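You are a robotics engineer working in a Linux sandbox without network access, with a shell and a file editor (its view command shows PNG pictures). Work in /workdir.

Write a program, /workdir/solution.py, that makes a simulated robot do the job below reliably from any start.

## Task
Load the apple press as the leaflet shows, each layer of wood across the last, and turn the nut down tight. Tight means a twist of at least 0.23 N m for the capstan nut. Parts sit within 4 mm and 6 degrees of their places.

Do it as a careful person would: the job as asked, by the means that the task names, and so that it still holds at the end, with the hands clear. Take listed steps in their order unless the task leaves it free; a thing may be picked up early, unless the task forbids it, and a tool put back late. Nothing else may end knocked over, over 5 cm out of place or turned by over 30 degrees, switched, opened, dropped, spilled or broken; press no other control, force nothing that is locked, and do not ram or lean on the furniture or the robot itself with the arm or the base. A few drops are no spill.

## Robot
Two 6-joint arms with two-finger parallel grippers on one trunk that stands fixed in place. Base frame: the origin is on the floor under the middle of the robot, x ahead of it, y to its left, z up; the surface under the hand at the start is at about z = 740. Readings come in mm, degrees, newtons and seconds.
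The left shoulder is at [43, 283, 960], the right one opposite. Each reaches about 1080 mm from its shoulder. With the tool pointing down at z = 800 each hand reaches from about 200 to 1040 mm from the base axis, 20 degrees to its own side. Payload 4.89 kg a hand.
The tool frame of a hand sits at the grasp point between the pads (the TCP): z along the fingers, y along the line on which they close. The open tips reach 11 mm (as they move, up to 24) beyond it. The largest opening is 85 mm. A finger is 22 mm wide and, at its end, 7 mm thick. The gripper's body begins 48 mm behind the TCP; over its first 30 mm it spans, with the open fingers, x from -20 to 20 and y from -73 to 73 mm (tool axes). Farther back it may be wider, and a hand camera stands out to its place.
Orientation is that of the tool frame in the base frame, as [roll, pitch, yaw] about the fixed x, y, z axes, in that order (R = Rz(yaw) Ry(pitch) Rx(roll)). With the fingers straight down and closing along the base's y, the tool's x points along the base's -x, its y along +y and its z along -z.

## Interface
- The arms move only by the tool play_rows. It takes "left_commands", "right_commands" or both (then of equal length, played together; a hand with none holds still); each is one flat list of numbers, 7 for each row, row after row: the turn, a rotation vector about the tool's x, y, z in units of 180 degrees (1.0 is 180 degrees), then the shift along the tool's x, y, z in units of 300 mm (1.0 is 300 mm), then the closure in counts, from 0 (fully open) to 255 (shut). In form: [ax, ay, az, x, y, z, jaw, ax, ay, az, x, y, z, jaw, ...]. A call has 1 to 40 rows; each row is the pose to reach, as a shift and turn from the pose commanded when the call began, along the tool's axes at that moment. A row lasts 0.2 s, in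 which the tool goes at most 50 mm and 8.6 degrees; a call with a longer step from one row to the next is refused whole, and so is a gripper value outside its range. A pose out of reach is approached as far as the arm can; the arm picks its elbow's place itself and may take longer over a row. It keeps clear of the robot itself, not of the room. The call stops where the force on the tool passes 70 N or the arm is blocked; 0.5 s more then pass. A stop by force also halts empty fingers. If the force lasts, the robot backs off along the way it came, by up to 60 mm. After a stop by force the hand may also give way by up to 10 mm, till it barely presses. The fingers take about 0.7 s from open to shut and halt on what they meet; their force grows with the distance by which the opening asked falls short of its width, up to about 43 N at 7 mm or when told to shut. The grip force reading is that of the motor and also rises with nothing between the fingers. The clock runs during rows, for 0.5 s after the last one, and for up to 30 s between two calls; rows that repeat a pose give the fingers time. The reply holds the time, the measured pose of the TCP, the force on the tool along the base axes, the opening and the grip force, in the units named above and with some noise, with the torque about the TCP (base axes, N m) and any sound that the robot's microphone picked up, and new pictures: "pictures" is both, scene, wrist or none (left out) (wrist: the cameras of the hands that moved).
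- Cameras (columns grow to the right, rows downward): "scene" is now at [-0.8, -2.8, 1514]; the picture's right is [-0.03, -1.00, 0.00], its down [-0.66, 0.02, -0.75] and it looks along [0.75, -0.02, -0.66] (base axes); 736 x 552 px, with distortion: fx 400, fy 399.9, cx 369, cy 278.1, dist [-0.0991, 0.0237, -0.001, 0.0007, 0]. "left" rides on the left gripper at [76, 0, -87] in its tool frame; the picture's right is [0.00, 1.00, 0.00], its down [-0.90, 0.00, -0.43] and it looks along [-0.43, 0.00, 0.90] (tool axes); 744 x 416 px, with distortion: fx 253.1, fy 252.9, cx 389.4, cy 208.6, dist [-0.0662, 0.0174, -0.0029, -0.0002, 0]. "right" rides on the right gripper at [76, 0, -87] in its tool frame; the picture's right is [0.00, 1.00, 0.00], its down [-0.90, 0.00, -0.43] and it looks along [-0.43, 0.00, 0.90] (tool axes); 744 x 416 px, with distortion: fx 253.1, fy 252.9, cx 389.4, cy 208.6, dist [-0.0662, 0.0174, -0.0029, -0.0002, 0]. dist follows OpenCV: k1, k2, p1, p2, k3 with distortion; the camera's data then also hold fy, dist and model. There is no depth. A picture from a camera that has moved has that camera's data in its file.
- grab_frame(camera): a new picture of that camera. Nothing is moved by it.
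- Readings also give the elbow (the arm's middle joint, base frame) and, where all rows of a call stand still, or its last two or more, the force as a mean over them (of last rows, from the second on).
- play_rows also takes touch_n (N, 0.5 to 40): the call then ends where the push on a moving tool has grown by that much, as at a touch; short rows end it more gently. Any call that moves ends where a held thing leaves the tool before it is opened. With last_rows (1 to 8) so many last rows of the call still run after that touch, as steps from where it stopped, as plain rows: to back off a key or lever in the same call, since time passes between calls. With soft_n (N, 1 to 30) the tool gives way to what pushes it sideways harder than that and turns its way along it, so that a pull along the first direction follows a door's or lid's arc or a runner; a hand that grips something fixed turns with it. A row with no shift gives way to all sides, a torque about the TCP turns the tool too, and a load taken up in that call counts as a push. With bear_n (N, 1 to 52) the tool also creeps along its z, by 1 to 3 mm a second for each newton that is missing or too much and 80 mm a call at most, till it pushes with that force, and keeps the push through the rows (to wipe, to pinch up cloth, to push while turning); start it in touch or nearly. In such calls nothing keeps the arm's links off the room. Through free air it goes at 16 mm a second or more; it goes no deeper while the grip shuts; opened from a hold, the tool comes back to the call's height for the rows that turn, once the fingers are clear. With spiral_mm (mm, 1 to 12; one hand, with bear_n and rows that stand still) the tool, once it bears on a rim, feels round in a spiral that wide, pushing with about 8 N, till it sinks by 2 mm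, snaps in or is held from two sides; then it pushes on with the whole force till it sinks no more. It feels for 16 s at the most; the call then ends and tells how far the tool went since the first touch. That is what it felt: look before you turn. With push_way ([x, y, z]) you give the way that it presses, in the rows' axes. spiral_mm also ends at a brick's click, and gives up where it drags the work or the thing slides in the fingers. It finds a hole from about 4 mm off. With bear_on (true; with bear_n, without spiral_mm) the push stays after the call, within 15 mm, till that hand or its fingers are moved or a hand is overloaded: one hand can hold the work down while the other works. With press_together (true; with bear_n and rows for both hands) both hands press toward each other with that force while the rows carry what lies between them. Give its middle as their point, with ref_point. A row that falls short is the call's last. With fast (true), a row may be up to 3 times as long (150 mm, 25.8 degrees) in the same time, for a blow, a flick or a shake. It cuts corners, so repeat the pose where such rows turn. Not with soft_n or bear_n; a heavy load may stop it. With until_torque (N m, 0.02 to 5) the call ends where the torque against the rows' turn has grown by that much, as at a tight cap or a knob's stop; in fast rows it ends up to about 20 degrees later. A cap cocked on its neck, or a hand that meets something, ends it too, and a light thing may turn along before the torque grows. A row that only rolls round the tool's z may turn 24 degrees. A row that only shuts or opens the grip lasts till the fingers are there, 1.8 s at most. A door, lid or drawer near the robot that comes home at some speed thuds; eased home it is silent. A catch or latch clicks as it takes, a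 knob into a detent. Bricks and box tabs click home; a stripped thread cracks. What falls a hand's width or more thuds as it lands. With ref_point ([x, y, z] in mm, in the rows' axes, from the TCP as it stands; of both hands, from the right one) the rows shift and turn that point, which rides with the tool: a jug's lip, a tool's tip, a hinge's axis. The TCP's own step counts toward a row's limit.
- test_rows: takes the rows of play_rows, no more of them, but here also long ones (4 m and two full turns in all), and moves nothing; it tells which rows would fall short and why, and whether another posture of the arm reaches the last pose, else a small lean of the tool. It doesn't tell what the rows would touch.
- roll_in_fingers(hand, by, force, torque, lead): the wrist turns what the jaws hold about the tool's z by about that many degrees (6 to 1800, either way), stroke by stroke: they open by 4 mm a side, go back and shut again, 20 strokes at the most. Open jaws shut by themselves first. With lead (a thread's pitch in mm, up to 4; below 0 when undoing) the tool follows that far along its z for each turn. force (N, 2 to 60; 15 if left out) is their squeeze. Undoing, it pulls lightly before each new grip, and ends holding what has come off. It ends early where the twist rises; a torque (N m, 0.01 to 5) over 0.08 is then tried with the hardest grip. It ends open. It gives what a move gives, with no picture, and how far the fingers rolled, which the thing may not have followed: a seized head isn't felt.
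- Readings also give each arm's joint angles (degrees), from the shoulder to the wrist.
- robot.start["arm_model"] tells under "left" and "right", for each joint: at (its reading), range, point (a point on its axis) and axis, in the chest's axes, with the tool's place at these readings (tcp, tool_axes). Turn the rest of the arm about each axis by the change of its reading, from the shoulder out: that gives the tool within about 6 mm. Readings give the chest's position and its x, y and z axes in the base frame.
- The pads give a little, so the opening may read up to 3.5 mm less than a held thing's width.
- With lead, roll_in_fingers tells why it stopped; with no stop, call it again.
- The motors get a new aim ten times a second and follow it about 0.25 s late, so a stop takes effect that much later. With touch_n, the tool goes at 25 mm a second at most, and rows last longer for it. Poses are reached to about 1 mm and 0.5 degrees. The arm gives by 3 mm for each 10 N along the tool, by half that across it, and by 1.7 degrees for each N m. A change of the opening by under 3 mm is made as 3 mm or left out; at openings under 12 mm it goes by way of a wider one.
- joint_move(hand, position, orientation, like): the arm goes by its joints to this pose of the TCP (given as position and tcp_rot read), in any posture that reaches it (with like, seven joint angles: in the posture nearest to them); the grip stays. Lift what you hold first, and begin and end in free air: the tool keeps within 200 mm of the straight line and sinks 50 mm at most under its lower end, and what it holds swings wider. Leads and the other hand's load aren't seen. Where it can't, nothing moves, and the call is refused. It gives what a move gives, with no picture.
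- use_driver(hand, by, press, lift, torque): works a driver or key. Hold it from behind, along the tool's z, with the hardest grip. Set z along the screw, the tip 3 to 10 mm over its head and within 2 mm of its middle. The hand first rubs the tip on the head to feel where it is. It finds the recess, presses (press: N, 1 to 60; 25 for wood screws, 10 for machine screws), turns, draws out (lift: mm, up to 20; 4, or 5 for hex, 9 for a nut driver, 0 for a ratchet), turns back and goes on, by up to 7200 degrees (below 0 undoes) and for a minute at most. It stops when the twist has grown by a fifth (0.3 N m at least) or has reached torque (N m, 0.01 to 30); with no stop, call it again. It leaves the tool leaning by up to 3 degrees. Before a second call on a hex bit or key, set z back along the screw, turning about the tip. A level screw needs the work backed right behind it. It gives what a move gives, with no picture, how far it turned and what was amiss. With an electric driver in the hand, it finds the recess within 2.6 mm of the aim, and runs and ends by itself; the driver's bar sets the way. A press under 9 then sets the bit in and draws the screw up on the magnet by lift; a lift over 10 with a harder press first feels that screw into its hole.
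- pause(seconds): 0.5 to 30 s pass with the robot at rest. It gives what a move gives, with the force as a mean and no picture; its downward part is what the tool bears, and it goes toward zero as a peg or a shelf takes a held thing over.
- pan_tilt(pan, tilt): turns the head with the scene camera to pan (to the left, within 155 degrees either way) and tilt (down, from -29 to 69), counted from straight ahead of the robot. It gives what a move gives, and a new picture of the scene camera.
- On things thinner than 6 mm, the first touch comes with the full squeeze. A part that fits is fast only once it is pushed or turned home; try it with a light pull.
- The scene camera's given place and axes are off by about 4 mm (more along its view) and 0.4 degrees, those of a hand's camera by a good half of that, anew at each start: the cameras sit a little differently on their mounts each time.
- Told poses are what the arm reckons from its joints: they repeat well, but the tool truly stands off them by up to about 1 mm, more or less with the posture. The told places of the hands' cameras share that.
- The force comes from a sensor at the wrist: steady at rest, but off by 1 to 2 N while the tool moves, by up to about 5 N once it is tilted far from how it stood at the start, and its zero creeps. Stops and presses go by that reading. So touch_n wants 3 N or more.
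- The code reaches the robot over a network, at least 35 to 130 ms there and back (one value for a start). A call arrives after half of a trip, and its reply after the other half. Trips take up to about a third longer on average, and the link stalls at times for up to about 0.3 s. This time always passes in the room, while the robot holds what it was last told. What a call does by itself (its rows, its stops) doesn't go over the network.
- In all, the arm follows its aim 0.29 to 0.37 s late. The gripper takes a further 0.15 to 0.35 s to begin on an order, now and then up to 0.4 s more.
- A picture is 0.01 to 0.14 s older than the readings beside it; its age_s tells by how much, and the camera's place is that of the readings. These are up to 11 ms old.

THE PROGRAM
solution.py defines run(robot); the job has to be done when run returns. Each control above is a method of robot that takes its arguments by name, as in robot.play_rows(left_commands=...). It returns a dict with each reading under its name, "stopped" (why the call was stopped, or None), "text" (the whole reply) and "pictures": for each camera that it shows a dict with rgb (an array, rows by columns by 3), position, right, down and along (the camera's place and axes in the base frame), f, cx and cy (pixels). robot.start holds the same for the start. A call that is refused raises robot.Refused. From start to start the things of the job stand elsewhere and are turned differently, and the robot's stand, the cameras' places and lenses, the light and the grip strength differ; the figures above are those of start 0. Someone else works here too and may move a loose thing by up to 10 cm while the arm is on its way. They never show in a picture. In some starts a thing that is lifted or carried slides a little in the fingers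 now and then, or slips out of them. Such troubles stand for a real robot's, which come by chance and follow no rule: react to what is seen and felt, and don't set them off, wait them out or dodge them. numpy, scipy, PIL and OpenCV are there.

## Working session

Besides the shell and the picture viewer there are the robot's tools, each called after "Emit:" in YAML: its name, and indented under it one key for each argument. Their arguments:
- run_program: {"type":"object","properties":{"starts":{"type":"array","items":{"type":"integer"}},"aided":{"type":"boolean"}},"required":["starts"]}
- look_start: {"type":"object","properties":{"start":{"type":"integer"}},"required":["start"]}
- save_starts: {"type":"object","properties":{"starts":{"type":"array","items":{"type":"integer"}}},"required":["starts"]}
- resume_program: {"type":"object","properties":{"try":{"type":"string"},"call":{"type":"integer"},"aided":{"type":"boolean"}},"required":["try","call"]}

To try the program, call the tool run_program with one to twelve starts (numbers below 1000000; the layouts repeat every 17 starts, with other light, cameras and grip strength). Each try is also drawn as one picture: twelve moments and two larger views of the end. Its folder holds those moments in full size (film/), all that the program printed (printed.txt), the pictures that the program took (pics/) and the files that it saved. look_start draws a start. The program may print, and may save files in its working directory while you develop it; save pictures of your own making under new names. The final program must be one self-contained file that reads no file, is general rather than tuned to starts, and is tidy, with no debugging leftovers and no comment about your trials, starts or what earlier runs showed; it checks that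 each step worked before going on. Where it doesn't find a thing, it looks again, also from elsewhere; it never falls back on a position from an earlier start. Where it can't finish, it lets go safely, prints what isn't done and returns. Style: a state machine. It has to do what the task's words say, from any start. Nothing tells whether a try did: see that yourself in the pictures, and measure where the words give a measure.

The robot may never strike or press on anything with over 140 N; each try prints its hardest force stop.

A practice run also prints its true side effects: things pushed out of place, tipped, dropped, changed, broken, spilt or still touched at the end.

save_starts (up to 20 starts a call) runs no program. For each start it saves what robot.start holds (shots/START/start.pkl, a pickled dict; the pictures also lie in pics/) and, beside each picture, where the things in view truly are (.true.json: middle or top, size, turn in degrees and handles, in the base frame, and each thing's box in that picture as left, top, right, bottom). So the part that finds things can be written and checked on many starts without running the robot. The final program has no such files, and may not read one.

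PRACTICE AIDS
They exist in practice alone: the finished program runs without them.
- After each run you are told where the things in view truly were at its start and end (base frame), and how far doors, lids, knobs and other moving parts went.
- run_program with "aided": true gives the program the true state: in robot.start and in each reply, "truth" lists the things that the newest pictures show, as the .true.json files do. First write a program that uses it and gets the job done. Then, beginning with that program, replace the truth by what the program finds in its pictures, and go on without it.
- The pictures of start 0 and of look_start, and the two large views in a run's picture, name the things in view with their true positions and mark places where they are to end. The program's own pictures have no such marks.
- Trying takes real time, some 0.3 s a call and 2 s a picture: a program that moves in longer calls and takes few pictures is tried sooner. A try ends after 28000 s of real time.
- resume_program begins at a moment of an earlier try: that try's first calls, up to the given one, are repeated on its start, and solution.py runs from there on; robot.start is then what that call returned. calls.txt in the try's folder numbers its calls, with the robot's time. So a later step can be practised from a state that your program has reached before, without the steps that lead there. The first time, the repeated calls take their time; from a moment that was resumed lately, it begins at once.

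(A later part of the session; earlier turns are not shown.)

```bash
cd /workdir; sed -n 1,380p src/70_job.py
```

```text
# ---------------------------------------------------------------------------------------------
# The job
# ---------------------------------------------------------------------------------------------

SEARCH_ORDER = (CAGE, BAG, NUT, BOARD, BEAM, BLOCK, WASHER)
BEAM_FROM_SPOUT = 135.0
NUT_SEAT, NUT_ON_TIP, THREAD_PITCH = 181.0, 193.0, 2.0
SEATED, TIGHT = 0.13, 0.34
MOST_ATTEMPTS, MOST_STROKES = 20, 45
AWKWARD = 35.0
ARRIVED = {BAG: (4, 8, 1, 14), WASHER: (3, 14, 1, 15)}  # the misfit at which it may be let go


@dataclass(eq=False)
class Place:
    """Where a part belongs: about the spindle, with x along the beam and z from the table."""
    layer: int
    shape: Shape
    pose: np.ndarray


PLACES = [
    Place(1, BAG, shift(z=40)),
    Place(2, BAG, shift(z=73)),
    Place(3, CAGE, shift(z=40)),
    Place(4, BOARD, shift(0, 0.5, 106)),
    Place(4, BOARD, shift(0, -0.5, 106) @ turn(Z, 180)),
    Place(5, BLOCK, shift(30, 0, 132) @ turn(Z, 90)),
    Place(5, BLOCK, shift(-30, 0, 132) @ turn(Z, 90)),
    Place(6, BEAM, shift(z=154)),
    Place(7, WASHER, shift(z=174)),
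    Place(8, NUT, shift(z=NUT_ON_TIP))]


class State(Enum):
    SURVEY = auto()
    CHOOSE = auto()
    APPROACH = auto()
    GRASP = auto()
    CARRY = auto()
    LOWER = auto()
    RELEASE = auto()
    CHECK = auto()
    CENTRE = auto()
    FREE = auto()
    SET_ASIDE = auto()
    SCREW = auto()
    TIGHTEN = auto()
    RECOVER = auto()
    SEARCH = auto()
    FINISH = auto()
    DONE = auto()


def misfit(thing, pose):
    """How far a thing is from a pose: across, in height, in turn and in tilt."""
    local = inverse(pose) @ thing.pose
    offset = carry(local, thing.shape.middle[None])[0] - thing.shape.middle
    twist = wrapped(yaw_of(local), thing.shape.period) if thing.shape in (BOARD, BLOCK, BEAM) else 0
    return np.array([math.hypot(*offset[:2]), abs(offset[2]), abs(twist), tilt_of(local)])


class Scene:
    """What is known of the table: the press, the parts in their places, loose parts, the rest."""

    def __init__(self):
        self.pan = self.spout = None
        self.stack, self.loose, self.fixtures = {}, [], []

    @property
    def things(self):
        press = [self.pan, self.spout] if self.pan else []
        return [*press, *self.stack.values(), *self.loose, *self.fixtures]

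    @property
    def frame(self):
        """The frame of PLACES."""
        return shift(*self.pan.pose[:3, 3]) @ turn(Z, yaw_of(self.spout.pose) + BEAM_FROM_SPOUT)

    @property
    def open_places(self):
        """The empty places of the lowest layer that has any."""
        empty = [place for place in PLACES if place not in self.stack]
        return [place for place in empty if place.layer == empty[0].layer]

    @property
    def strays(self):
        """The loose parts on the press, the uppermost first."""
        return sorted((thing for thing in self.loose if self.in_press(thing.middle)),
                      key=lambda thing: -thing.middle[2])

    def missing(self, shape):
        return (sum(place.shape is shape and place not in self.stack for place in PLACES)
                - sum(thing.shape is shape for thing in self.loose))

    def in_press(self, point):
        return self.pan is not None and math.dist(point[:2], self.pan.middle[:2]) < 110

    def lies_at(self, thing, place, lenient):
        across, high, twist, tilt = misfit(thing, self.frame @ place.pose)
        if place.shape is NUT:
            high = span(thing.pose[2, 3] - self.pan.pose[2, 3], NUT_SEAT, NUT_ON_TIP)
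        if lenient or place.shape in (WASHER, NUT):
            return across < 3.5 and high < 5 and twist < 5 and tilt < 6
        return across < (3 if place.shape is BEAM else 2) and high < 4 and twist < 3 and tilt < 4

    def admit(self, lenient):
        """Count a loose part that lies at an open place as stacked. True if there was one."""
        for place, thing in itertools.product(self.open_places, self.loose):
            if thing.shape is place.shape and self.lies_at(thing, place, lenient):
                self.loose.remove(thing)
                self.stack[place] = thing
                print(f'The {thing.shape.name} is in its place.')
                return True
        return False

    def in_sight(self, thing, views):
        """Whether the views show enough of the thing's outline to judge it by."""
        return any(len(trace.points) > 0.6 * len(outline(thing, trace.view.pose[:3, 3])[0])
                   for trace in traces_of(thing, best_views(thing, views, 3), self.things, 1))

    def has_gone(self, thing, views):
        return (self.in_sight(thing, views)
                and fit(thing, best_views(thing, views, 3), self.things, CLOSE).match < 0.33)

    def review_stack(self, views):
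        """Count a part that has left its place, and all over it, as loose. True if none has."""
        for place, thing in self.stack.items():
            if self.in_sight(thing, views):
                seen = fit(thing, best_views(thing, views, 3), self.things, CLOSE)
                if seen.match < 0.33 or not self.lies_at(seen, place, lenient=True):
                    self.loose += [self.stack.pop(other) for other in list(self.stack)
                                   if other is place or other.layer > place.layer]
                    return False
        return True

    def follow_press(self, views, hidden_by=()):
        """Measure the pan again, and make the views agree on it. False if it is not there."""
        fits = {view: fit(self.pan, [view], [*self.things, *hidden_by], (2, 2, 0.05, 0.02, 0.02, 0.02))
                for view in best_views(self.pan, views, 3)}
        moves = {view: (pan.middle - self.pan.middle) * (1, 1, 0)
                 for view, pan in fits.items() if pan.match > 0.42}
        if 2 * len(moves) < max(len(fits), 1):
            return False
        mean = sum(moves.values()) / len(moves)
        self.move_press(shift(*mean))
        for view, move in moves.items():
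            view.drift += mean - move
        return True

    def move_press(self, motion):
        for thing in [self.pan, self.spout, *self.stack.values(), *self.strays]:
            thing.pose = motion @ thing.pose

    def find_press(self, views):
        pan = find_pan(views)
        spout = find_spout(pan, views)
        if self.pan is None:
            self.pan, self.spout = pan, spout
        elif abs(yaw_of(spout.pose @ inverse(self.spout.pose))) > 3:
            self.move_press(spout.pose @ inverse(self.spout.pose))
        else:
            self.move_press(shift(*(spout.pose - self.spout.pose)[:2, 3]))

    def find_parts(self, views, spot=None):
        """Measure the loose parts that the views show, and search for those that are missing.

        If the views are of one spot, a part elsewhere is given up only when it has plainly gone.
        """
        covered = self.strays[1:]
        for thing in list(self.loose):
            near = thing not in covered and (spot is None or math.dist(thing.middle[:2], spot[:2]) < 60)
            if near or self.in_sight(thing, views):
                self.loose.remove(thing)
                seen = judged(fit(thing, best_views(thing, views, 3), self.things, LYING), self.things)
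                self.loose += [seen] if is_real(seen) else [] if near or seen.match < 0.33 else [thing]
        plan = Plan(views, *(AREA if spot is None else (spot[:2] - 220, spot[:2] + 220)))
        tops = sorted(thing.points[:, 2].max() for thing in self.stack.values())[-1:]
        for shape in SEARCH_ORDER:
            rests = [(shift(z=TABLE + 5), LYING)]
            rests += [(raised(rest, TABLE + 5), TUMBLED) for rest in shape.rests[1:]]
            rests += [(shift(z=z), TUMBLED) for z in (TABLE + 18, TABLE + 42, *tops)]
            if self.missing(shape) > 0:
                self.loose += plan.find(shape, self.missing(shape), self.things, rests)

    def measure(self, thing, views, spread):
        """The thing as the views show it; lying level on the table or a slate if that fits as well."""
        others = [other for other in self.things if other is not thing]
        seen = fit(thing, views, others, spread)
        if thing.shape is NUT:
            overturned = fit(Thing(NUT, thing.pose @ NUT.rests[2]), views, others, (3, 3, 3, 4, 4, 6))
            seen = overturned if overturned.match > seen.match + 0.03 else seen
        base = min((TABLE, TABLE + SLATE.height), key=lambda z: abs(z - seen.pose[2, 3]))
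        if tilt_of(seen.pose) > 3.5 or abs(base - seen.pose[2, 3]) > 2.5:
            return seen
        level = Thing(thing.shape, shift(*seen.pose[:2, 3], base) @ turn(Z, yaw_of(seen.pose)))
        level = fit(level, views, others, LEVEL)
        return level if level.match > seen.match - 0.04 else seen

    def find_fixtures(self, overview, views):
        self.fixtures = []
        self.fixtures += Plan(views, *AREA).find(SLATE, 2, self.things)
        self.fixtures += find_rails(self.fixtures, views, self.things)
        self.fixtures += find_leaflet(overview, views, self.things)
        self.fixtures += find_cloth([overview, *views], self.things)


class Job:
    """Each state is the method of its name, which returns the next state."""

    def __init__(self, robot):
        self.robot, self.scene = robot, Scene()
        self.arms = [Arm(robot, 'left'), Arm(robot, 'right')]
        self.transfer = self.push = self.place = self.load = self.suspect = None
        self.state, self.shunned = State.SURVEY, []
        self.attempts = self.retries = self.sweeps = self.strokes = self.most_stacked = 0
        self.tight = False

    def run(self):
        while self.state is not State.DONE:
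            try:
                self.state = getattr(self, self.state.name.lower())()
            except Setback as setback:
                print(f'{self.state.name.lower()}: {setback}')
                self.attempts += 1
                self.state = State.RECOVER if self.attempts < MOST_ATTEMPTS + 4 else State.FINISH

    # Moving and looking

    def travel(self, arm, goal, opening=OPEN):
        """Take an arm to the goal through free air, with the other arm out of the way."""
        if arm is not self.arm:
            self.travel(self.arm, self.arm.home)
            self.arm = arm
        things, opening = self.scene.things, 0 if self.load else opening
        cramped = opening > arm.opening and gaps_along(
            arm, [arm.pose], hand_points(round(opening)), things).min() < 8
        if not cramped:
            arm.opening = opening
        arm.play(plan_route(arm, goal, things, self.load))
        if cramped:
            arm.grip(opening)

    def look_at(self, point, distance, count=1, arms=None, earlier=()):
        views = []
        for _ in range(count):
            arm, pose = plan_lookout(arms or self.arms, point, distance, self.scene.things,
                                     [*earlier, *views])
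            self.travel(arm, pose)
            views.append(arm.look())
        return views

    def sweep(self):
        """Views of the whole table from both hands; each sweep looks from other places."""
        back, inward, yaw = 70 * (self.sweeps % 3), 60 * (self.sweeps % 2), 40 * (self.sweeps % 3)
        self.sweeps += 1
        views = []
        for arm in self.arms:
            for x, y in ((520, 430), (520, 150), (680, 150), (800, 150), (800, 430), (680, 430)):
                lean = turn(Y, -14 if x > 700 else 0) @ turn(Z, arm.sign * yaw)
                pose = shift(x - back, arm.sign * (y - inward), TABLE + 315) @ lean @ DOWN
                if np.isfinite(arm.strain(pose)):
                    self.travel(arm, pose)
                    views.append(arm.look())
        return views

    def lift(self, height):
        if height > 1 and self.arm.feel(raised(self.arm.pose, height), touch=15):
            raise Setback(f'the {self.load.shape.name} is caught')

    def lift_clear(self):
        """Lift the held part off the table, or off the spindle."""
        level = OVER_SPINDLE + 8 if self.scene.in_press(self.held.middle) else TABLE + 45
        self.lift(level - self.held.points[:, 2].min())

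    def let_go(self):
        self.load = None
        self.arm.grip(self.arm.width + 5)
        self.arm.move(backed(self.arm.pose, WITHDRAW), step=6)
        self.rise()

    def rise(self):
        """Lift the empty hand, as far as it reaches, until its fingers are over the parts."""
        arm = self.arm
        level = OVER_SPINDLE + 8 if self.scene.in_press(arm.pose[:3, 3]) else OVER_PARTS
        height = level - carry(arm.pose, hand_points(round(arm.width)))[:, 2].min()
        way = glide(arm.pose, raised(arm.pose, height), 15) if height > 1 else []
        way = list(itertools.takewhile(lambda pose: arm.posture(pose)[0] < FULL_STRETCH, way))
        arm.play(way + way[-1:])

    # The held part

    @property
    def held(self):
        return Thing(self.load.shape, self.arm.pose @ self.load.pose)

    def measure_load(self, view):
        """See where the held part sits: as it was, slid down between the pads, or shifted at will."""
        tool, askew, best = self.arm.pose, self.transfer.grip.askew, None
        pads, level = shift(*tool[:3, 3] + 12 * tool[:3, 2]), unit(np.cross(tool[:3, 1], Z))
        pads[:3, :3] = np.c_[level, tool[:3, 1], np.cross(level, tool[:3, 1])]
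        for spread, gain in (((0.7, 0.7, 0.7, 1.5 + askew, 3, 2), 0),
                             ((0.5, 0.7, 6, 2 + askew, 10, 2), 0.04),
                             ((8, 2, 8, 4 + askew, 12, 5), 0.1)):
            seen = fit(self.held, [view], self.scene.things, spread, pads, tries=3000)
            best = seen if best is None or seen.match > max(best.match, 4 * gain) + gain else best
        if best.match < 0.33:
            raise Setback(f'the {best.shape.name} is not seen in the fingers')
        self.load = Thing(best.shape, inverse(tool) @ best.pose)
        return best

    def aim(self):
        """The tool pose that puts the held part on its target, as level as there is room for."""
        load, grip = self.load, self.transfer.grip
        target = shift(*self.scene.pan.pose[:3, 3]) @ self.transfer.target
        planned = target @ grip.pose @ load.pose
        if load.shape is BAG:
            wanted, coming = (Thing(BAG, pose).points[:, 2].min() for pose in (target, planned))
            return raised(target @ grip.pose, max(wanted - coming, 0))
        if load.shape is WASHER:
            target = target @ turn(Z, yaw_of(inverse(target) @ planned))
        slant = turn_vector(inverse(target) @ planned)
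        for share in (0, 0.5):
            tool = target @ turn(slant * (1, 1, 0), share) @ inverse(load.pose)
            if np.isfinite(placing_cost(self.arm, raised(tool, 3), grip.width, self.scene.things)):
                return tool
        raise Setback(f'the {load.shape.name} has slid too far in the fingers')

    def hover(self):
        """The pose over the spindle from which the held part is let down."""
        tool = self.aim()
        lowest = carry(tool, self.load.points)[:, 2].min()
        poses = [raised(tool, OVER_SPINDLE + gap - lowest) for gap in (28, 20, 14, 9, 5)]
        return next((pose for pose in poses if self.arm.strain(pose) < 5), poses[-1])

    # States: finding the parts

    def survey(self):
        """Look over the whole table, and correct the hand cameras by the pan."""
        for arm in self.arms[::-1]:
            self.travel(arm, arm.home)
        overview = View(self.robot.pan_tilt(pan=0, tilt=42)['pictures']['scene'], np.zeros(9))
        views = self.sweep()
        if not self.scene.pan:
            pan = find_pan(views)
            for arm, spread in zip(self.arms, (STANDING, FIXED)):
                calibrate(arm.error, [view for view in views if view.error is arm.error], pan, spread)
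        self.scene.find_press(views)
        self.scene.review_stack(views)
        self.scene.find_parts(views)
        self.scene.find_fixtures(overview, views)
        return self.all_found()

    def search(self):
        """Look afresh at the press and round the spot where something was amiss."""
        scene, spot, self.suspect = self.scene, np.r_[self.suspect[:2], TABLE + 30], None
        views = self.look_at(spot, 340, count=3)
        if not scene.in_press(spot):
            views += self.look_at(scene.pan.middle, 260)
        if not scene.follow_press(views):
            scene.find_press(views)
        scene.find_parts(views, spot)
        if not scene.review_stack(views):
            scene.find_parts(views, scene.pan.middle)
        return self.all_found()

    def all_found(self):
        for shape in SEARCH_ORDER:
            if self.scene.missing(shape) > 0:
                raise Setback(f'a {shape.name} is not found')
        return State.CHOOSE

    def choose(self):
        """Count what lies in its place, then decide what to move next."""
        scene = self.scene
        lenient = self.attempts > 2 or len(scene.strays) > 1
        while scene.admit(lenient):
            if len(scene.stack) > self.most_stacked:
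                self.most_stacked, self.attempts, self.shunned = len(scene.stack), 0, []
```

```bash
cd /workdir; sed -n 380,700p src/70_job.py
```

```text
                self.most_stacked, self.attempts, self.shunned = len(scene.stack), 0, []
        places, self.attempts = scene.open_places, self.attempts + 1
        if not places:
            return State.SCREW
        if self.attempts > MOST_ATTEMPTS:
            return State.FINISH
        strays, things = scene.strays, scene.things
        parts = strays or [part for part in scene.loose if part.shape is places[0].shape]
        if len(strays) > 1 or parts[0].shape is not places[0].shape or parts[0].toppled:
            self.transfer, self.place = self.plan_aside(parts[0]), None
        elif strays and parts[0].shape is BAG and self.attempts < 8 and all(
                misfit(parts[0], scene.frame @ places[0].pose) < (14, 4, 1, 5)):
            self.push = plan_push(self.arms, centring_pushes(parts[0], scene.pan.middle), things)
            if self.push:
                self.place = places[0]
                return State.CENTRE
            self.plan_placing(parts, places)
        else:
            self.plan_placing(parts, places)
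        part = self.transfer.thing if self.transfer else parts[0]
        if not strays and self.is_hemmed_in():
            self.push = plan_push(self.arms, freeing_pushes(part, things), things)
            if self.push:
                return State.FREE
        for other in scene.loose:
            if not self.transfer and other is not part and other.distance(part.points).min() < 25:
                self.transfer, self.place = self.plan_aside(other), None
        if not self.transfer:
            raise Setback(f'no way is found to take the {part.shape.name}')
        return State.APPROACH

    def is_hemmed_in(self):
        """Whether the planned grip is too tight a fit; each failed attempt lowers the bar."""
        plan = self.transfer
        return not plan or (picking_cost(plan.arm, plan.thing, plan.grip, self.scene.things)
                            > max(26 - 2 * self.attempts, 12))

    def plan_aside(self, part):
        spots = resting_places(part.shape, self.scene.things)
        return plan_transfer(self.arms, part, spots, TABLE + 60, self.scene.things, self.shunned)

    def plan_placing(self, parts, places):
        """Plan a transfer into the press or, if none is good, to a spot that is handier."""
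        scene = self.scene
        plans = {(i, j): plan_transfer(self.arms, part, lookalikes(part.shape, scene.frame @ place.pose),
                                       OVER_SPINDLE + 10, scene.things, self.shunned)
                 for i, part in enumerate(parts) for j, place in enumerate(places)}
        costs = {pair: min(plan.cost, AWKWARD) if plan else AWKWARD for pair, plan in plans.items()}
        i, j = min(costs, key=lambda pair: 1.01 * costs[pair] + costs.get((1 - pair[0], 1 - pair[1]), 0))
        self.transfer, self.place = plans[i, j], places[j]
        detour = costs[i, j] >= AWKWARD and self.plan_aside(parts[i])
        if detour and (not self.transfer or detour.cost + 10 < self.transfer.cost):
            self.transfer, self.place = detour, None
        elif self.transfer:
            self.transfer.target = shift(*-scene.pan.pose[:3, 3]) @ self.transfer.target

    # States: moving a part

    def approach(self):
        """Come to the part and see that it and its neighbours still lie as they did."""
        scene, arm, thing, grip = self.scene, self.transfer.arm, self.transfer.thing, self.transfer.grip
        self.suspect = thing.middle
        hover = backed(thing.pose @ grip.pose, STANDOFF)
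        if np.isfinite(arm.strain(hover)) and crowding(arm, [hover], OPEN, scene.things) < 1:
            self.travel(arm, hover)
            views = [arm.look()]
        else:
            views = self.look_at(thing.middle, 220, arms=[arm])
        seen = scene.measure(thing, views, (2.5, 2.5, 1.5, 2, 2, 3))
        others = [other for other in scene.things if other is not thing]
        if judged(seen, others).match < thing.shape.least - 0.06 or math.dist(seen.middle, thing.middle) > 4:
            raise Setback(f'the {thing.shape.name} is not where it was')
        for other in scene.loose:
            if self.attempts < 3 and apart(other.pose, thing.pose) < 260 and scene.has_gone(other, views):
                self.suspect = other.middle
                raise Setback(f'a {other.shape.name} is not where it was')
        if math.dist(seen.middle, thing.middle) < 1.5:
            seen = scene.measure(thing, thing.views + views, (2, 2, 2, 3, 3, 2))
        overturned = tilt_of(inverse(thing.pose) @ seen.pose) > 90
        thing.pose, thing.views = seen.pose, seen.views
        self.shunned.append(grip)
        if overturned or not np.isfinite(picking_cost(arm, thing, grip, scene.things)):
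            return State.CHOOSE
        return State.GRASP

    def grasp(self):
        arm, thing, grip = self.transfer.arm, self.transfer.thing, self.transfer.grip
        tool = thing.pose @ grip.pose
        self.travel(arm, backed(tool, 45), grip.opening)
        arm.grip(grip.opening)
        if arm.feel(tool) and apart(arm.pose, tool) > 2.5:
            raise Setback(f'the fingers met something on the way to the {thing.shape.name}')
        if thing.shape is WASHER:
            self.feel_for_ground(tool, grip)
        arm.grip(0)
        if abs(arm.width - grip.width) > 3.5 + grip.askew / 4:
            raise Setback(f'the {thing.shape.name} is not between the fingers')
        self.scene.loose.remove(thing)
        self.load, self.retries = Thing(thing.shape, inverse(arm.pose) @ thing.pose), 0
        self.lift_clear()
        return State.CARRY if self.place else State.SET_ASIDE

    def feel_for_ground(self, tool, grip):
        """Bring the fingers to where, once shut, they just clear what a thin part lies on."""
        growth = fingertip(grip.width) - fingertip(grip.opening)
        self.arm.feel(backed(tool, -growth - 3.5), step=1, touch=4)
        self.arm.move(backed(self.arm.pose, growth + 1))

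    def carry(self):
        """Bring the part over the spindle, and see it and the pan in one picture."""
        arm, hover = self.arm, self.hover()
        if math.dist(arm.pose[:2, 3], hover[:2, 3]) > 40:
            self.travel(arm, shift(*(self.load.shape.radius + 30) * arm.homeward(hover)) @ hover)
            self.measure_load(arm.look())
        hover = self.hover()
        arm.move(raised(arm.pose, max(hover[2, 3] - arm.pose[2, 3], 0)))
        if arm.feel(hover):
            raise Setback(f'the {self.load.shape.name} met something over the press')
        view = arm.look()
        if not self.scene.follow_press([view], [self.measure_load(view)]):
            raise Setback('the pan is not where it was')
        return State.LOWER

    def lower(self):
        """Let the part down by touch, and set it right if it did not arrive as it should."""
        arm, shape = self.arm, self.load.shape
        for _ in range(4):
            tool = self.aim()
            part = tool @ self.load.pose
            outside = shift(*1.5 * (shape is BOARD) * part[:3, 1]) @ tool
            height, tip = arm.pose[2, 3] - tool[2, 3], OVER_SPINDLE - part[2, 3]
            arm.move(raised(outside, height), step=5)
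            stages = [(outside, tip + 2, 5), (outside, tip - 8, 2), (outside, 6, 5), (tool, -3, 2)]
            for way, level, step in stages:
                if -4 < level < height - 1 and arm.feel(raised(way, level), step):
                    break
            limits = ARRIVED.get(shape, (1.6, 3, 2.5, 5))
            if (all(misfit(self.held, part) < np.minimum(limits, (4, 1.5, 3, 15)))
                    or all(misfit(self.measure_load(arm.look()), part) < limits)):
                return State.RELEASE
            self.lift(5)
        raise Setback(f'the {shape.name} does not go down')

    def release(self):
        self.scene.loose.append(self.held)
        self.suspect = self.held.middle
        self.let_go()
        return State.CHECK

    def check(self):
        """See where the part came to lie, and that those under it have stayed in their places."""
        scene, thing, views = self.scene, self.scene.strays[0], []
        thing.pose = shift(*thing.pose[:2, 3], (scene.frame @ self.place.pose)[2, 3]) \
            @ turn(Z, yaw_of(thing.pose))
        for spread in ((3, 3, 0.5, 1, 1, 3), (5, 5, 3, 4, 4, 6)):
            views += self.look_at(scene.pan.middle + 60 * Z, 230, arms=[self.arm], earlier=views)
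            if not scene.follow_press(views):
                raise Setback('the pan is not where it was')
            seen = scene.measure(thing, views, spread)
            if seen.match > 0.45 and (thing.shape is BAG or scene.lies_at(seen, self.place, False)):
                break
        thing.pose, thing.views = seen.pose, views
        if seen.match < 0.4:
            raise Setback(f'the {thing.shape.name} is not seen at its place')
        if not scene.review_stack(views):
            raise Setback('a part has left its place')
        return State.CHOOSE

    def push_part(self):
        """Carry out the planned push, unless the fingers do not get down behind the part."""
        arm, part, start, end = self.push.arm, self.push.thing, self.push.start, self.push.end
        way, self.suspect = unit((end - start)[:3, 3]), part.middle
        self.travel(arm, raised(start, 70), 0)
        arm.grip(0)
        if not arm.feel(start) or apart(arm.pose, start) < 2.5:
            arm.feel(end, step=2, touch=12)
            part.pose = shift(*max(apart(arm.pose, start) - PUSH_RUN_UP, 0) * way) @ part.pose
            arm.move(shift(*-6 * way) @ arm.pose, step=5)
        self.rise()

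    def centre(self):
        """Push a bag to the middle of the press."""
        self.push_part()
        return State.CHECK

    def free(self):
        """Push a hemmed-in part out into the open, and look for it afresh."""
        part = self.push.thing
        self.suspect = part.middle
        if self.scene.has_gone(part, self.look_at(part.middle, 220, arms=[self.push.arm])):
            raise Setback(f'the {part.shape.name} is not where it was')
        self.push_part()
        self.suspect = part.middle
        return State.SEARCH

    def set_aside(self):
        """Put the held part down on a free patch, by touch, and look for it afresh."""
        arm, load, things = self.arm, self.load, self.scene.things
        spots = resting_places(load.shape, things)
        tools = [spot @ self.transfer.grip.release @ inverse(load.pose) for spot in spots]
        spots.append(self.transfer.thing.pose)
        tools.append(spots[-1] @ inverse(load.pose))
        costs = [arm.strain(tool) + arm.strain(raised(tool, 50)) + AWKWARD * (tool is tools[-1])
                 + placing_cost(arm, raised(tool, 3), arm.width, things) for tool in tools]
        spot = spots[np.argmin(costs)]
        self.travel(arm, raised(tools[np.argmin(costs)], 50))
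        self.put_down()
        self.scene.loose.append(Thing(load.shape, spot))
        self.suspect = spot[:3, 3]
        return State.SEARCH

    def put_down(self):
        """Lower the held part straight down until it meets something, and let it go."""
        self.arm.feel(raised(self.arm.pose, TABLE + 20 - self.arm.pose[2, 3]), step=2.5)
        self.let_go()

    # States: the nut

    @property
    def nut(self):
        return self.scene.stack[PLACES[-1]]

    def grip_nut(self, wanted):
        """Take the nut for a stroke of up to the wanted angle. Gives the angle that is free."""
        scene, nut, self.suspect = self.scene, self.nut, self.nut.middle
        arm, grip, angle = plan_stroke(self.arms, nut, scene.things, wanted)
        self.travel(arm, backed(nut.pose @ grip.pose, WITHDRAW + 4), grip.opening)
        views, others = [arm.look()], [thing for thing in scene.things if thing is not nut]
        scene.follow_press(views)
        seen = max((fit(Thing(NUT, nut.pose @ turn(Z, lag)), views, others, (0.5, 0.5, 2, 1, 1, 5))
                    for lag in (0, 14, 28, 42)), key=lambda seen: seen.match)
        if seen.match < 0.4:
            raise Setback('the nut is not seen on the spindle')
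        nut.pose = shift(*scene.pan.pose[:2, 3], seen.pose[2, 3]) @ turn(Z, yaw_of(seen.pose))
        tool = nut.pose @ grip.pose
        arm.move(backed(tool, WITHDRAW))
        if arm.feel(tool) and apart(arm.pose, tool) > 2.5:
            raise Setback('the fingers met something on the way to the nut')
        arm.idle_torque = arm.torque_about(scene.pan.middle)
        arm.grip(0)
        if abs(arm.width - grip.width) > 3.5:
            raise Setback('the nut is not between the fingers')
        return angle

    def turn_nut(self, angle, press=0.0, rests=0, **options):
        """Turn the gripped nut clockwise about the spindle, following the thread down."""
        arm, start = self.arm, self.arm.pose
        steps = np.linspace(0, angle, math.ceil(angle / 7.5) + 1)[1:].tolist() + [angle] * rests
        stopped = arm.play([nudged(start, np.r_[0, 0, -press - THREAD_PITCH * step / 360, 0, 0, -step],
                                   self.scene.pan.middle) for step in steps], **options)
        sunk = THREAD_PITCH * angle / 360 * (not stopped)
        self.nut.pose = raised(self.nut.pose, -sunk) @ turn(Z, yaw_of(arm.pose @ inverse(start)))
        return stopped

    def screw(self):
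        """One stroke of the nut on its way down."""
        self.strokes += 1
        if self.strokes > MOST_STROKES:
            return State.FINISH
        angle = self.grip_nut(335)
        height = self.nut.pose[2, 3] - self.scene.pan.pose[2, 3]
        stopped = self.turn_nut(angle, press=1.2 * (height > NUT_ON_TIP - 3), until_torque=SEATED)
        self.let_go()
        return State.TIGHTEN if stopped and height < NUT_SEAT + 5 else State.SCREW

    def tighten(self):
        """Turn on in small steps until the twist that remains at rest is high enough."""
        free_angle = self.grip_nut(120)
        for _ in range(int(free_angle / 4)):
            self.turn_nut(4, rests=5)
            twist = self.arm.torque_about(self.scene.pan.middle) - self.arm.idle_torque
            if twist >= TIGHT:
                self.tight = True
                print(f'The nut is tight, at {twist:.2f} N m.')
                break
        self.let_go()
        return State.FINISH if self.tight else State.SCREW

    # States: setbacks and the end

    def recover(self):
        """Come clear after a setback: try again with what is still held, or look what happened."""
        arm = self.arm
        if self.load:
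            arm.grip(0)
        if self.load and arm.width > 4:
            self.lift_clear()
            self.retries += 1
            again = self.place and self.retries < 2 and self.attempts < MOST_ATTEMPTS
            return State.CARRY if again else State.SET_ASIDE
        if self.load:
            self.suspect, self.load = self.held.middle, None
        if arm.width < OPEN - 5:
            self.let_go()
        if self.tight or self.attempts > MOST_ATTEMPTS:
            return State.FINISH
        return State.SURVEY if self.suspect is None else State.SEARCH

    def finish(self):
        with suppress(Setback):
            if self.load:
                self.put_down()
        for arm in (self.arm, *self.arms):
            with suppress(Setback):
                self.travel(arm, arm.home)
        if not self.tight:
            left = [f'placing a {place.shape.name}' for place in PLACES if place not in self.scene.stack]
            print('Not done:', ', '.join(left + ['tightening the nut']))
        return State.DONE


def run(robot):
    Job(robot).run()
```

```bash
cd /workdir; cat src/50_arm.py; cat src/30_vision.py
```

```text
# ---------------------------------------------------------------------------------------------
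# The arms
# ---------------------------------------------------------------------------------------------

OPEN = 85.3
UPPER_ARM, FOREARM, WRIST_SIDE, WRIST_LINK, HAND_LENGTH = 425.0, 392.0, 134.1, 100.0, 242.0
LINK_RADIUS = 55.0
FULL_STRETCH = 811.0
FULL_ROLL = 170.0
TOUCH = 5.0


@lru_cache(None)
def hand_points(width):
    """Points all over the hand's surface, in the tool frame."""
    points = []
    for (left, right), corners in gripper_pieces(width):
        gap = 4 if max(z for _, z in corners) > 0 else 9
        for a, b in zip(corners, corners[1:] + corners[:1]):
            rim = np.linspace(a, b, math.ceil(math.dist(a, b) / gap), endpoint=False)
            for x in np.linspace(left, right, math.ceil((right - left) / gap) + 1):
                points.append(np.c_[np.full(len(rim), x), rim])
    return np.vstack(points)


def glide(start, goal, step, swing=8.0, axis=Z, long_way=False):
    """Poses along the straight line to the goal, turning about the axis as far as they can."""
    *vector, scalar = Rotation.from_matrix((goal @ inverse(start))[:3, :3]).as_quat()
    spin = wrapped(2 * math.degrees(math.atan2(axis @ vector, scalar)))
    rest = turn_vector(turn(axis, -spin) @ goal @ inverse(start))
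    if long_way:
        spin -= math.copysign(360, spin)
    count = math.ceil(max(apart(start, goal) / step, (abs(spin) + np.linalg.norm(rest)) / swing, 1))
    poses = []
    for share in np.arange(1, count + 1) / count:
        pose = turn(axis, share * spin) @ turn(rest, share) @ start
        pose[:3, 3] = start[:3, 3] + share * (goal[:3, 3] - start[:3, 3])
        poses.append(pose)
    return poses


class Arm:
    def __init__(self, robot, side):
        self.robot, self.side = robot, side
        self.sign = 1 if side == 'left' else -1
        self.base = np.add(robot.start['chest position'], robot.start['arm_model'][side]['point'][0])
        self.home = shift(400, self.sign * 560, TABLE + 410) @ DOWN
        self.error = np.zeros(9)
        self.read(robot.start)
        self.opening, self.idle_torque = self.width, 0.0

    @property
    def pose(self):
        return shift(*self.error[6:]) @ self.told

    def read(self, reply):
        self.told = shift(*reply[f'{self.side}_position'])
        self.told[:3, :3] = Rotation.from_euler('xyz', reply[f'{self.side}_tcp_rot'], True).as_matrix()
        self.width = reply[f'{self.side}_grip_width']
        self.force = np.array(reply.get(f'{self.side}_mean force', reply[f'{self.side}_wrist_force']))
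        self.torque = np.array(reply[f'{self.side}_torque'])

    def torque_about(self, point):
        """The torque on the tool about the upright axis through the point."""
        return self.torque[2] + np.cross((self.pose[:3, 3] - point) / 1000, self.force)[2]

    def posture(self, poses):
        """For each tool pose: how far the arm stretches, the wrist's roll, points along its links."""
        fingers = poses[..., :3, 2]
        wrist = poses[..., :3, 3] - HAND_LENGTH * fingers
        x, y, _ = np.moveaxis(wrist - self.base, -1, 0)
        heading = np.arctan2(y, x) + self.sign * np.arcsin(np.minimum(WRIST_SIDE / np.hypot(x, y), 1))
        ahead = np.stack([np.cos(heading), np.sin(heading), 0 * heading], -1)
        sideways = np.cross(Z, ahead)
        link = unit(np.cross(fingers, sideways))
        inner = wrist - WRIST_LINK * link
        joint = inner + self.sign * WRIST_SIDE * sideways
        out, up = ((joint - self.base) * ahead).sum(-1), joint[..., 2] - self.base[2]
        stretch = np.hypot(out, up)
        bend = (UPPER_ARM ** 2 + stretch ** 2 - FOREARM ** 2) / (2 * UPPER_ARM * stretch)
        rise = (np.arctan2(up, out) + np.arccos(np.clip(bend, -1, 1)))[..., None]
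        elbow = self.base + UPPER_ARM * (np.cos(rise) * ahead + np.sin(rise) * Z)
        roll = np.degrees(np.arctan2((link * poses[..., :3, 1]).sum(-1),
                                     -(link * poses[..., :3, 0]).sum(-1)))
        chain = [elbow, joint, inner, wrist, wrist + 80 * fingers]
        links = [a + share * (b - a) for a, b in zip(chain, chain[1:]) for share in (0.4, 0.7, 1)]
        return stretch, roll, np.stack(links, -2)

    def strain(self, poses, leeway=0.0):
        """How awkward each pose is for the arm; infinite where it is out of reach."""
        stretch, roll, _ = self.posture(poses)
        across = -self.sign * poses[..., 1, 3]
        cost = (np.maximum(stretch - 740, 0) / 35) ** 2 + (np.maximum(abs(roll) - 120, 0) / 35) ** 2
        possible = np.maximum(span(stretch, 250, FULL_STRETCH), abs(roll) - FULL_ROLL) < leeway
        possible &= across < 330 + 10 * leeway
        return np.where(possible, cost + np.maximum(across, 0) / 100, np.inf)

    def homeward(self, pose):
        """The level direction from the pose to the shoulder."""
        return unit((self.base - pose[:3, 3]) * (1, 1, 0))

    def can_follow(self, poses):
        poses = np.array(poses)
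        unbroken = abs(np.diff(self.posture(poses)[1])).max(initial=0) < 90
        return unbroken and np.isfinite(self.strain(poses, leeway=4)).all()

    def play(self, poses, **options):
        """Play the poses as rows. True if a touch or a torque that was asked for ended them."""
        closure = 255 * (1 - min(self.opening, OPEN) / OPEN)
        poses = list(poses)
        while poses:
            origin, rows = inverse(self.pose), []
            while poses and len(rows) < 40:
                local = origin @ poses[0]
                if rows and np.linalg.norm(turn_vector(local)) > 160:
                    break
                rows.append([*turn_vector(local) / 180, *local[:3, 3] / 300, closure])
                goal = poses.pop(0)
            try:
                reply = self.robot.play_rows(**{f'{self.side}_commands': np.ravel(rows).tolist()},
                                             pictures='none', **options)
            except self.robot.Refused as refusal:
                raise Setback(f'the {self.side} arm refused a move: {refusal}') from refusal
            self.read(reply)
            stopped = reply['stopped']
            if stopped and options and 'asked' in stopped:
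                return True
            if stopped or apart(self.pose, goal) > 12:
                raise Setback(stopped or f'the {self.side} arm fell short')
        return False

    def move(self, goal, step=20.0):
        self.play(glide(self.pose, goal, step) + [goal])

    def feel(self, goal, step=5.0, touch=TOUCH):
        """Move slowly toward the goal. True if something was touched on the way."""
        return self.play(glide(self.pose, goal, step, swing=3), touch_n=touch)

    def grip(self, opening):
        self.opening = opening
        self.play([self.pose] * 3)

    def look(self):
        reply = self.robot.grab_frame(camera=self.side)
        return View(reply['pictures'][self.side], self.error, self.told, self.width)
# ---------------------------------------------------------------------------------------------
# Pictures, and fitting a shape's outline to them
# ---------------------------------------------------------------------------------------------

RAY_STEPS = np.r_[0:20:2, 20:110:4, 110:260:7.0]
SAMPLES_PER_PIXEL = 2
EDGE_CONTRAST = 0.05
STRAY = 0.08
CAMERA_ERROR = (1.7, 1.7, 3.2, 0.16, 0.16, 0.16, 1.4, 1.4, 1.2)
FIXED = (0.05, 0.05, 0.05, 0.02, 0.02, 0.02)
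CLOSE = (1.5, 1.5, 1.0, 1.5, 1.5, 1.5)
STANDING = (4, 4, 0.05, 0.05, 0.05, 1)
LEVEL = (2.5, 2.5, 0.3, 0.2, 0.2, 3)
LYING = (3, 3, 6, 7, 7, 4)
TUMBLED = (4, 4, 9, 14, 14, 5)


def sample(image, at, method=cv2.INTER_LINEAR):
    return cv2.remap(image, at.astype(np.float32), None, method, borderMode=cv2.BORDER_REPLICATE)


class View:
    """One picture with its camera, and the told pose and opening of the hand that carries it.

    error is shared by all views of a camera: its shift and turn on the mount, and the arm's
    offset. drift is what the arm's posture adds to that offset in this view alone.
    """

    def __init__(self, picture, error, tool=None, width=0.0):
        self.error, self.tool, self.drift = error, tool, np.zeros(3)
        self.told = shift(*picture['position'])
        u, _, v = np.linalg.svd(np.array([picture['right'], picture['down'], picture['along']]).T)
        self.told[:3, :3] = u @ v
        self.focal = np.array([picture['f'], picture.get('fy', picture['f'])])
        self.centre = np.array([picture['cx'], picture['cy']]) - 0.5
        self.lens = picture.get('dist', [0] * 5)
        self.image = cv2.GaussianBlur(picture['rgb'][..., :3].astype(np.float32) + 25, (0, 0), 0.6)
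        self.free = np.zeros(self.image.shape[:2], np.uint8)
        self.free[3:-3, 3:-3] = 1
        if tool is not None:
            self.mask_fingers(width)

    @property
    def pose(self):
        mount = shift(*self.error[:3]) @ turn(self.error[3:6])
        return shift(*self.error[6:] + self.drift) @ self.told @ mount

    def project(self, points):
        pose = self.pose
        x, y, depth = np.moveaxis((points - pose[:3, 3]) @ pose[:3, :3], -1, 0)
        x, y = x / np.maximum(depth, 1e-3), y / np.maximum(depth, 1e-3)
        k1, k2, p1, p2, k3 = self.lens
        r2 = np.minimum(x * x + y * y, 5)
        gain = 1 + r2 * (k1 + r2 * (k2 + r2 * k3))
        bent = np.stack([x * gain + 2 * p1 * x * y + p2 * (r2 + 2 * x * x),
                         y * gain + 2 * p2 * x * y + p1 * (r2 + 2 * y * y)], -1)
        return np.clip(bent * self.focal + self.centre, -5000, 5000)

    def mask_fingers(self, width):
        hand, tool = np.zeros_like(self.free), shift(*self.error[6:]) @ self.tool
        for xs, outline in gripper_pieces(width)[:-3]:
            corners = carry(tool, np.array([(x, y, z) for x in xs for y, z in outline], float))
            cv2.fillConvexPoly(hand, cv2.convexHull(self.project(corners).astype(np.int32)), 1)
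        self.free[cv2.dilate(hand, np.ones((9, 9), np.uint8)) > 0] = 0

    def shows(self, pixels):
        height, width = self.free.shape
        return self.free[np.clip(pixels[..., 1], 0, height - 1).astype(int),
                         np.clip(pixels[..., 0], 0, width - 1).astype(int)] > 0

    def edges_across(self, pixels, normals, reach):
        """The strength (0 to 1) of the edges that cross each normal, up to reach pixels away."""
        count = reach * SAMPLES_PER_PIXEL + 2
        across = np.arange(-count, count + 1)[:, None] / SAMPLES_PER_PIXEL * normals[:, None]
        along = 1.5 * normals[:, None, ::-1] * (1, -1)
        a, b, c = (sample(self.image, pixels[:, None] + across + k * along, cv2.INTER_CUBIC)
                   for k in (-1, 0, 1))
        mean = (a + b + c) / 3
        rise, drift = (mean[:, 2:] - mean[:, :-2]) ** 2, ((c - a)[:, 1:-1] / 3) ** 2
        steep = rise.sum(-1)
        peak = (steep[:, 1:-1] >= steep[:, :-2]) & (steep[:, 1:-1] > steep[:, 2:])
        contrast = ((rise - 2 * drift) / mean[:, 1:-1] ** 2).sum(-1)
        slope = np.sqrt(np.maximum(contrast, 0))[:, 1:-1] * peak
        return slope ** 2 / (slope ** 2 + EDGE_CONTRAST * slope + EDGE_CONTRAST ** 2 / 4)


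def outline(thing, eye, others=()):
    """The points and tangents of the thing's edges that nothing hides from the eye."""
    edges = thing.shape.edges
    points, tangents = carry(thing.pose, edges[:, :3]), edges[:, 3:6] @ thing.pose[:3, :3].T
    points = points + edges[:, 6:] * unit(np.cross(tangents, eye - points))
    rays = points[:, None] + unit(eye - points)[:, None] * RAY_STEPS[:, None]
    seen = thing.distance(rays[:, RAY_STEPS < 2 * thing.shape.radius]).min(1) > -0.2
    seen[seen] = clearance(rays[seen][:, 3:], others, 0).min(1, initial=0) > -1
    return points[seen], tangents[seen]


class Trace:
    """A thing's outline laid over one view, with the picture's edges on either side of it."""

    def __init__(self, thing, view, others, reach):
        points, tangents = outline(thing, view.pose[:3, 3], others)
        pixels = view.project(points)
        along = view.project(points + tangents) - pixels
        scale = view.focal[0] / np.linalg.norm(points - view.pose[:3, 3], axis=1)
        keep = view.shows(pixels) | (thing.shape is PADS)
        keep &= np.linalg.norm(along, axis=1) > 0.3 * scale
        self.points, self.pixels = points[keep], pixels[keep]
        self.normals = unit(along[keep])[:, ::-1] * (1, -1)
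        self.view, self.reach = view, reach

    def slopes(self, pivot, axes=np.eye(3)):
        """How far each sample moves across its edge for each mm and degree of motion."""
        pull = np.stack([((self.view.project(self.points + axis) - self.pixels) * self.normals)
                         .sum(1) for axis in np.eye(3)], 1)
        return np.hstack([pull @ axes, np.radians(np.cross(self.points - pivot, pull)) @ axes])

    def edges(self):
        return self.view.edges_across(self.pixels, self.normals, self.reach)


def offsets_of(edges):
    return (np.arange(edges.shape[1]) - edges.shape[1] // 2) / SAMPLES_PER_PIXEL


def support(edges, moves, blur):
    """How well each sample lies on an edge after each of the moves (samples by moves)."""
    size = math.ceil(2.5 * blur * SAMPLES_PER_PIXEL)
    padded = np.pad(edges, ((0, 0), (size + 1, size + 1)))
    bell = np.exp(-0.5 * (np.arange(-size, size + 1) / SAMPLES_PER_PIXEL / blur) ** 2)
    table = reduce(np.maximum, (gain * np.roll(padded, k - size, 1) for k, gain in enumerate(bell)))
    index = np.rint(moves * SAMPLES_PER_PIXEL).astype(int) + table.shape[1] // 2
    return np.take_along_axis(table, np.clip(index, 0, table.shape[1] - 1), 1)


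def settle(edges, slopes, step, prior, spread, blurs):
    """Refine a step so that the samples fall on the nearest strong edges, near the prior."""
    offsets = offsets_of(edges)
    stiffness = np.diag(4 / np.asarray(spread, float) ** 2)
    for blur in blurs:
        pull = edges ** 2 * np.exp(-0.5 * ((offsets - (slopes @ step)[:, None]) / blur) ** 2)
        pull /= (pull.sum(1, keepdims=True) + STRAY) * blur ** 2
        normal = slopes.T @ (slopes * pull.sum(1, keepdims=True)) + stiffness
        step = np.linalg.solve(normal, slopes.T @ (pull @ offsets) + stiffness @ prior)
    return step


def best_step(edges, slopes, prior, spread, tries):
    """The step that lays the samples best on the edges, and the share that it lays on them."""
    reach = offsets_of(edges)[-1]
    starts = [np.zeros(len(spread))]
    if reach > 5:
        random, some = np.random.default_rng(0), slice(None, None, 1 + len(edges) // 400)
        steps = random.normal(size=(tries, len(spread))) * random.uniform(0.2, 1.2, (tries, 1)) * spread
        scores = support(edges[some], slopes[some] @ steps.T, max(1.5, reach / 8)).mean(0)
        starts += list(steps[np.argsort(-scores)[:6]])
    blurs = np.geomspace(max(1.5, reach / 6), 0.8, 8)
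    steps = np.array([settle(edges, slopes, start, prior, spread, blurs) for start in starts])
    scores = support(edges, slopes @ steps.T, 1.0).mean(0)
    best = np.argmax(scores - 0.003 * (((steps - prior) / spread) ** 2).sum(1))
    return steps[best], float(scores[best])


def traces_of(thing, views, others, reach):
    others = [other for other in others if other is not thing and other.shape is not CLOTH]
    traces = (Trace(thing, view, others, reach) for view in views)
    return [trace for trace in traces if len(trace.points) >= 8]


def fit(thing, views, others, spread, frame=None, tries=800):
    """The thing at the pose near its own that fits the views best.

    spread gives the likely error along and about the axes of the frame, or else of the thing.
    """
    spread, total = np.asarray(spread, float), np.zeros(6)
    axes = (thing.pose if frame is None else frame)[:3, :3]
    pivot = thing.middle if frame is None else frame[:3, 3]
    others = [other for other in others if other is not thing]
    pixel = min((np.linalg.norm(view.pose[:3, 3] - thing.middle) / view.focal[0] for view in views),
                default=1.0)
    levers = np.cross(axes.T[:, None], thing.points - pivot) * (1, 1, 0.5)
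    doubt = max(spread[:3] * (1, 1, 0.5)) + max(np.radians(spread[3:]) * abs(levers).max((1, 2)))
    for reach in (int(np.clip(2 * doubt / pixel, 5, 36)), 5, 4):
        traces = traces_of(thing, views, others, reach)
        if not traces:
            return Thing(thing.shape, thing.pose)
        step, match = best_step(np.vstack([trace.edges() for trace in traces]),
                                np.vstack([trace.slopes(pivot, axes) for trace in traces]),
                                -total, spread, tries)
        pose = nudged(thing.pose, np.r_[axes @ step[:3], axes @ step[3:]], pivot)
        thing, total, pivot = Thing(thing.shape, pose, match, views), total + step, pivot + axes @ step[:3]
    return thing


def calibrate(error, views, pan, spread):
    """Correct a hand camera's error by its own pads, and so that all its views agree on the pan."""
    spread, total = np.r_[CAMERA_ERROR, spread], np.r_[error, np.zeros(6)]
    for reach, count in ((14, 0), (7, 8), (5, 8), (4, 8)):
        pads = [Trace(Thing(PADS, shift(*error[6:]) @ view.tool), view, (), reach)
                for view in views[:5]]
        traces, slopes = pads + traces_of(pan, best_views(pan, views, count), (), reach), []
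        for trace in traces:
            eye, moves = trace.view.pose, trace.slopes(pan.middle) * (trace not in pads)
            slopes.append(np.c_[-trace.slopes(eye[:3, 3], eye[:3, :3]), -moves[:, :3], moves])
        step, _ = best_step(np.vstack([trace.edges() for trace in traces]), np.vstack(slopes),
                            -total, spread, 4000)
        total += step
        error += step[:9]
        pan.pose = nudged(pan.pose, step[9:], pan.middle)


def best_views(thing, views, count):
    """The views that show the thing largest and most completely."""
    points = carry(thing.pose, thing.shape.edges[::5, :3])

    def worth(view):
        sight = view.pose[:3, 3] - thing.middle
        shown = view.shows(view.project(points)).mean()
        return shown ** 2 * view.focal[0] * sight[2] / (sight @ sight)
    return [view for view in sorted(views, key=worth, reverse=True)[:count] if worth(view) > 0.02]
```

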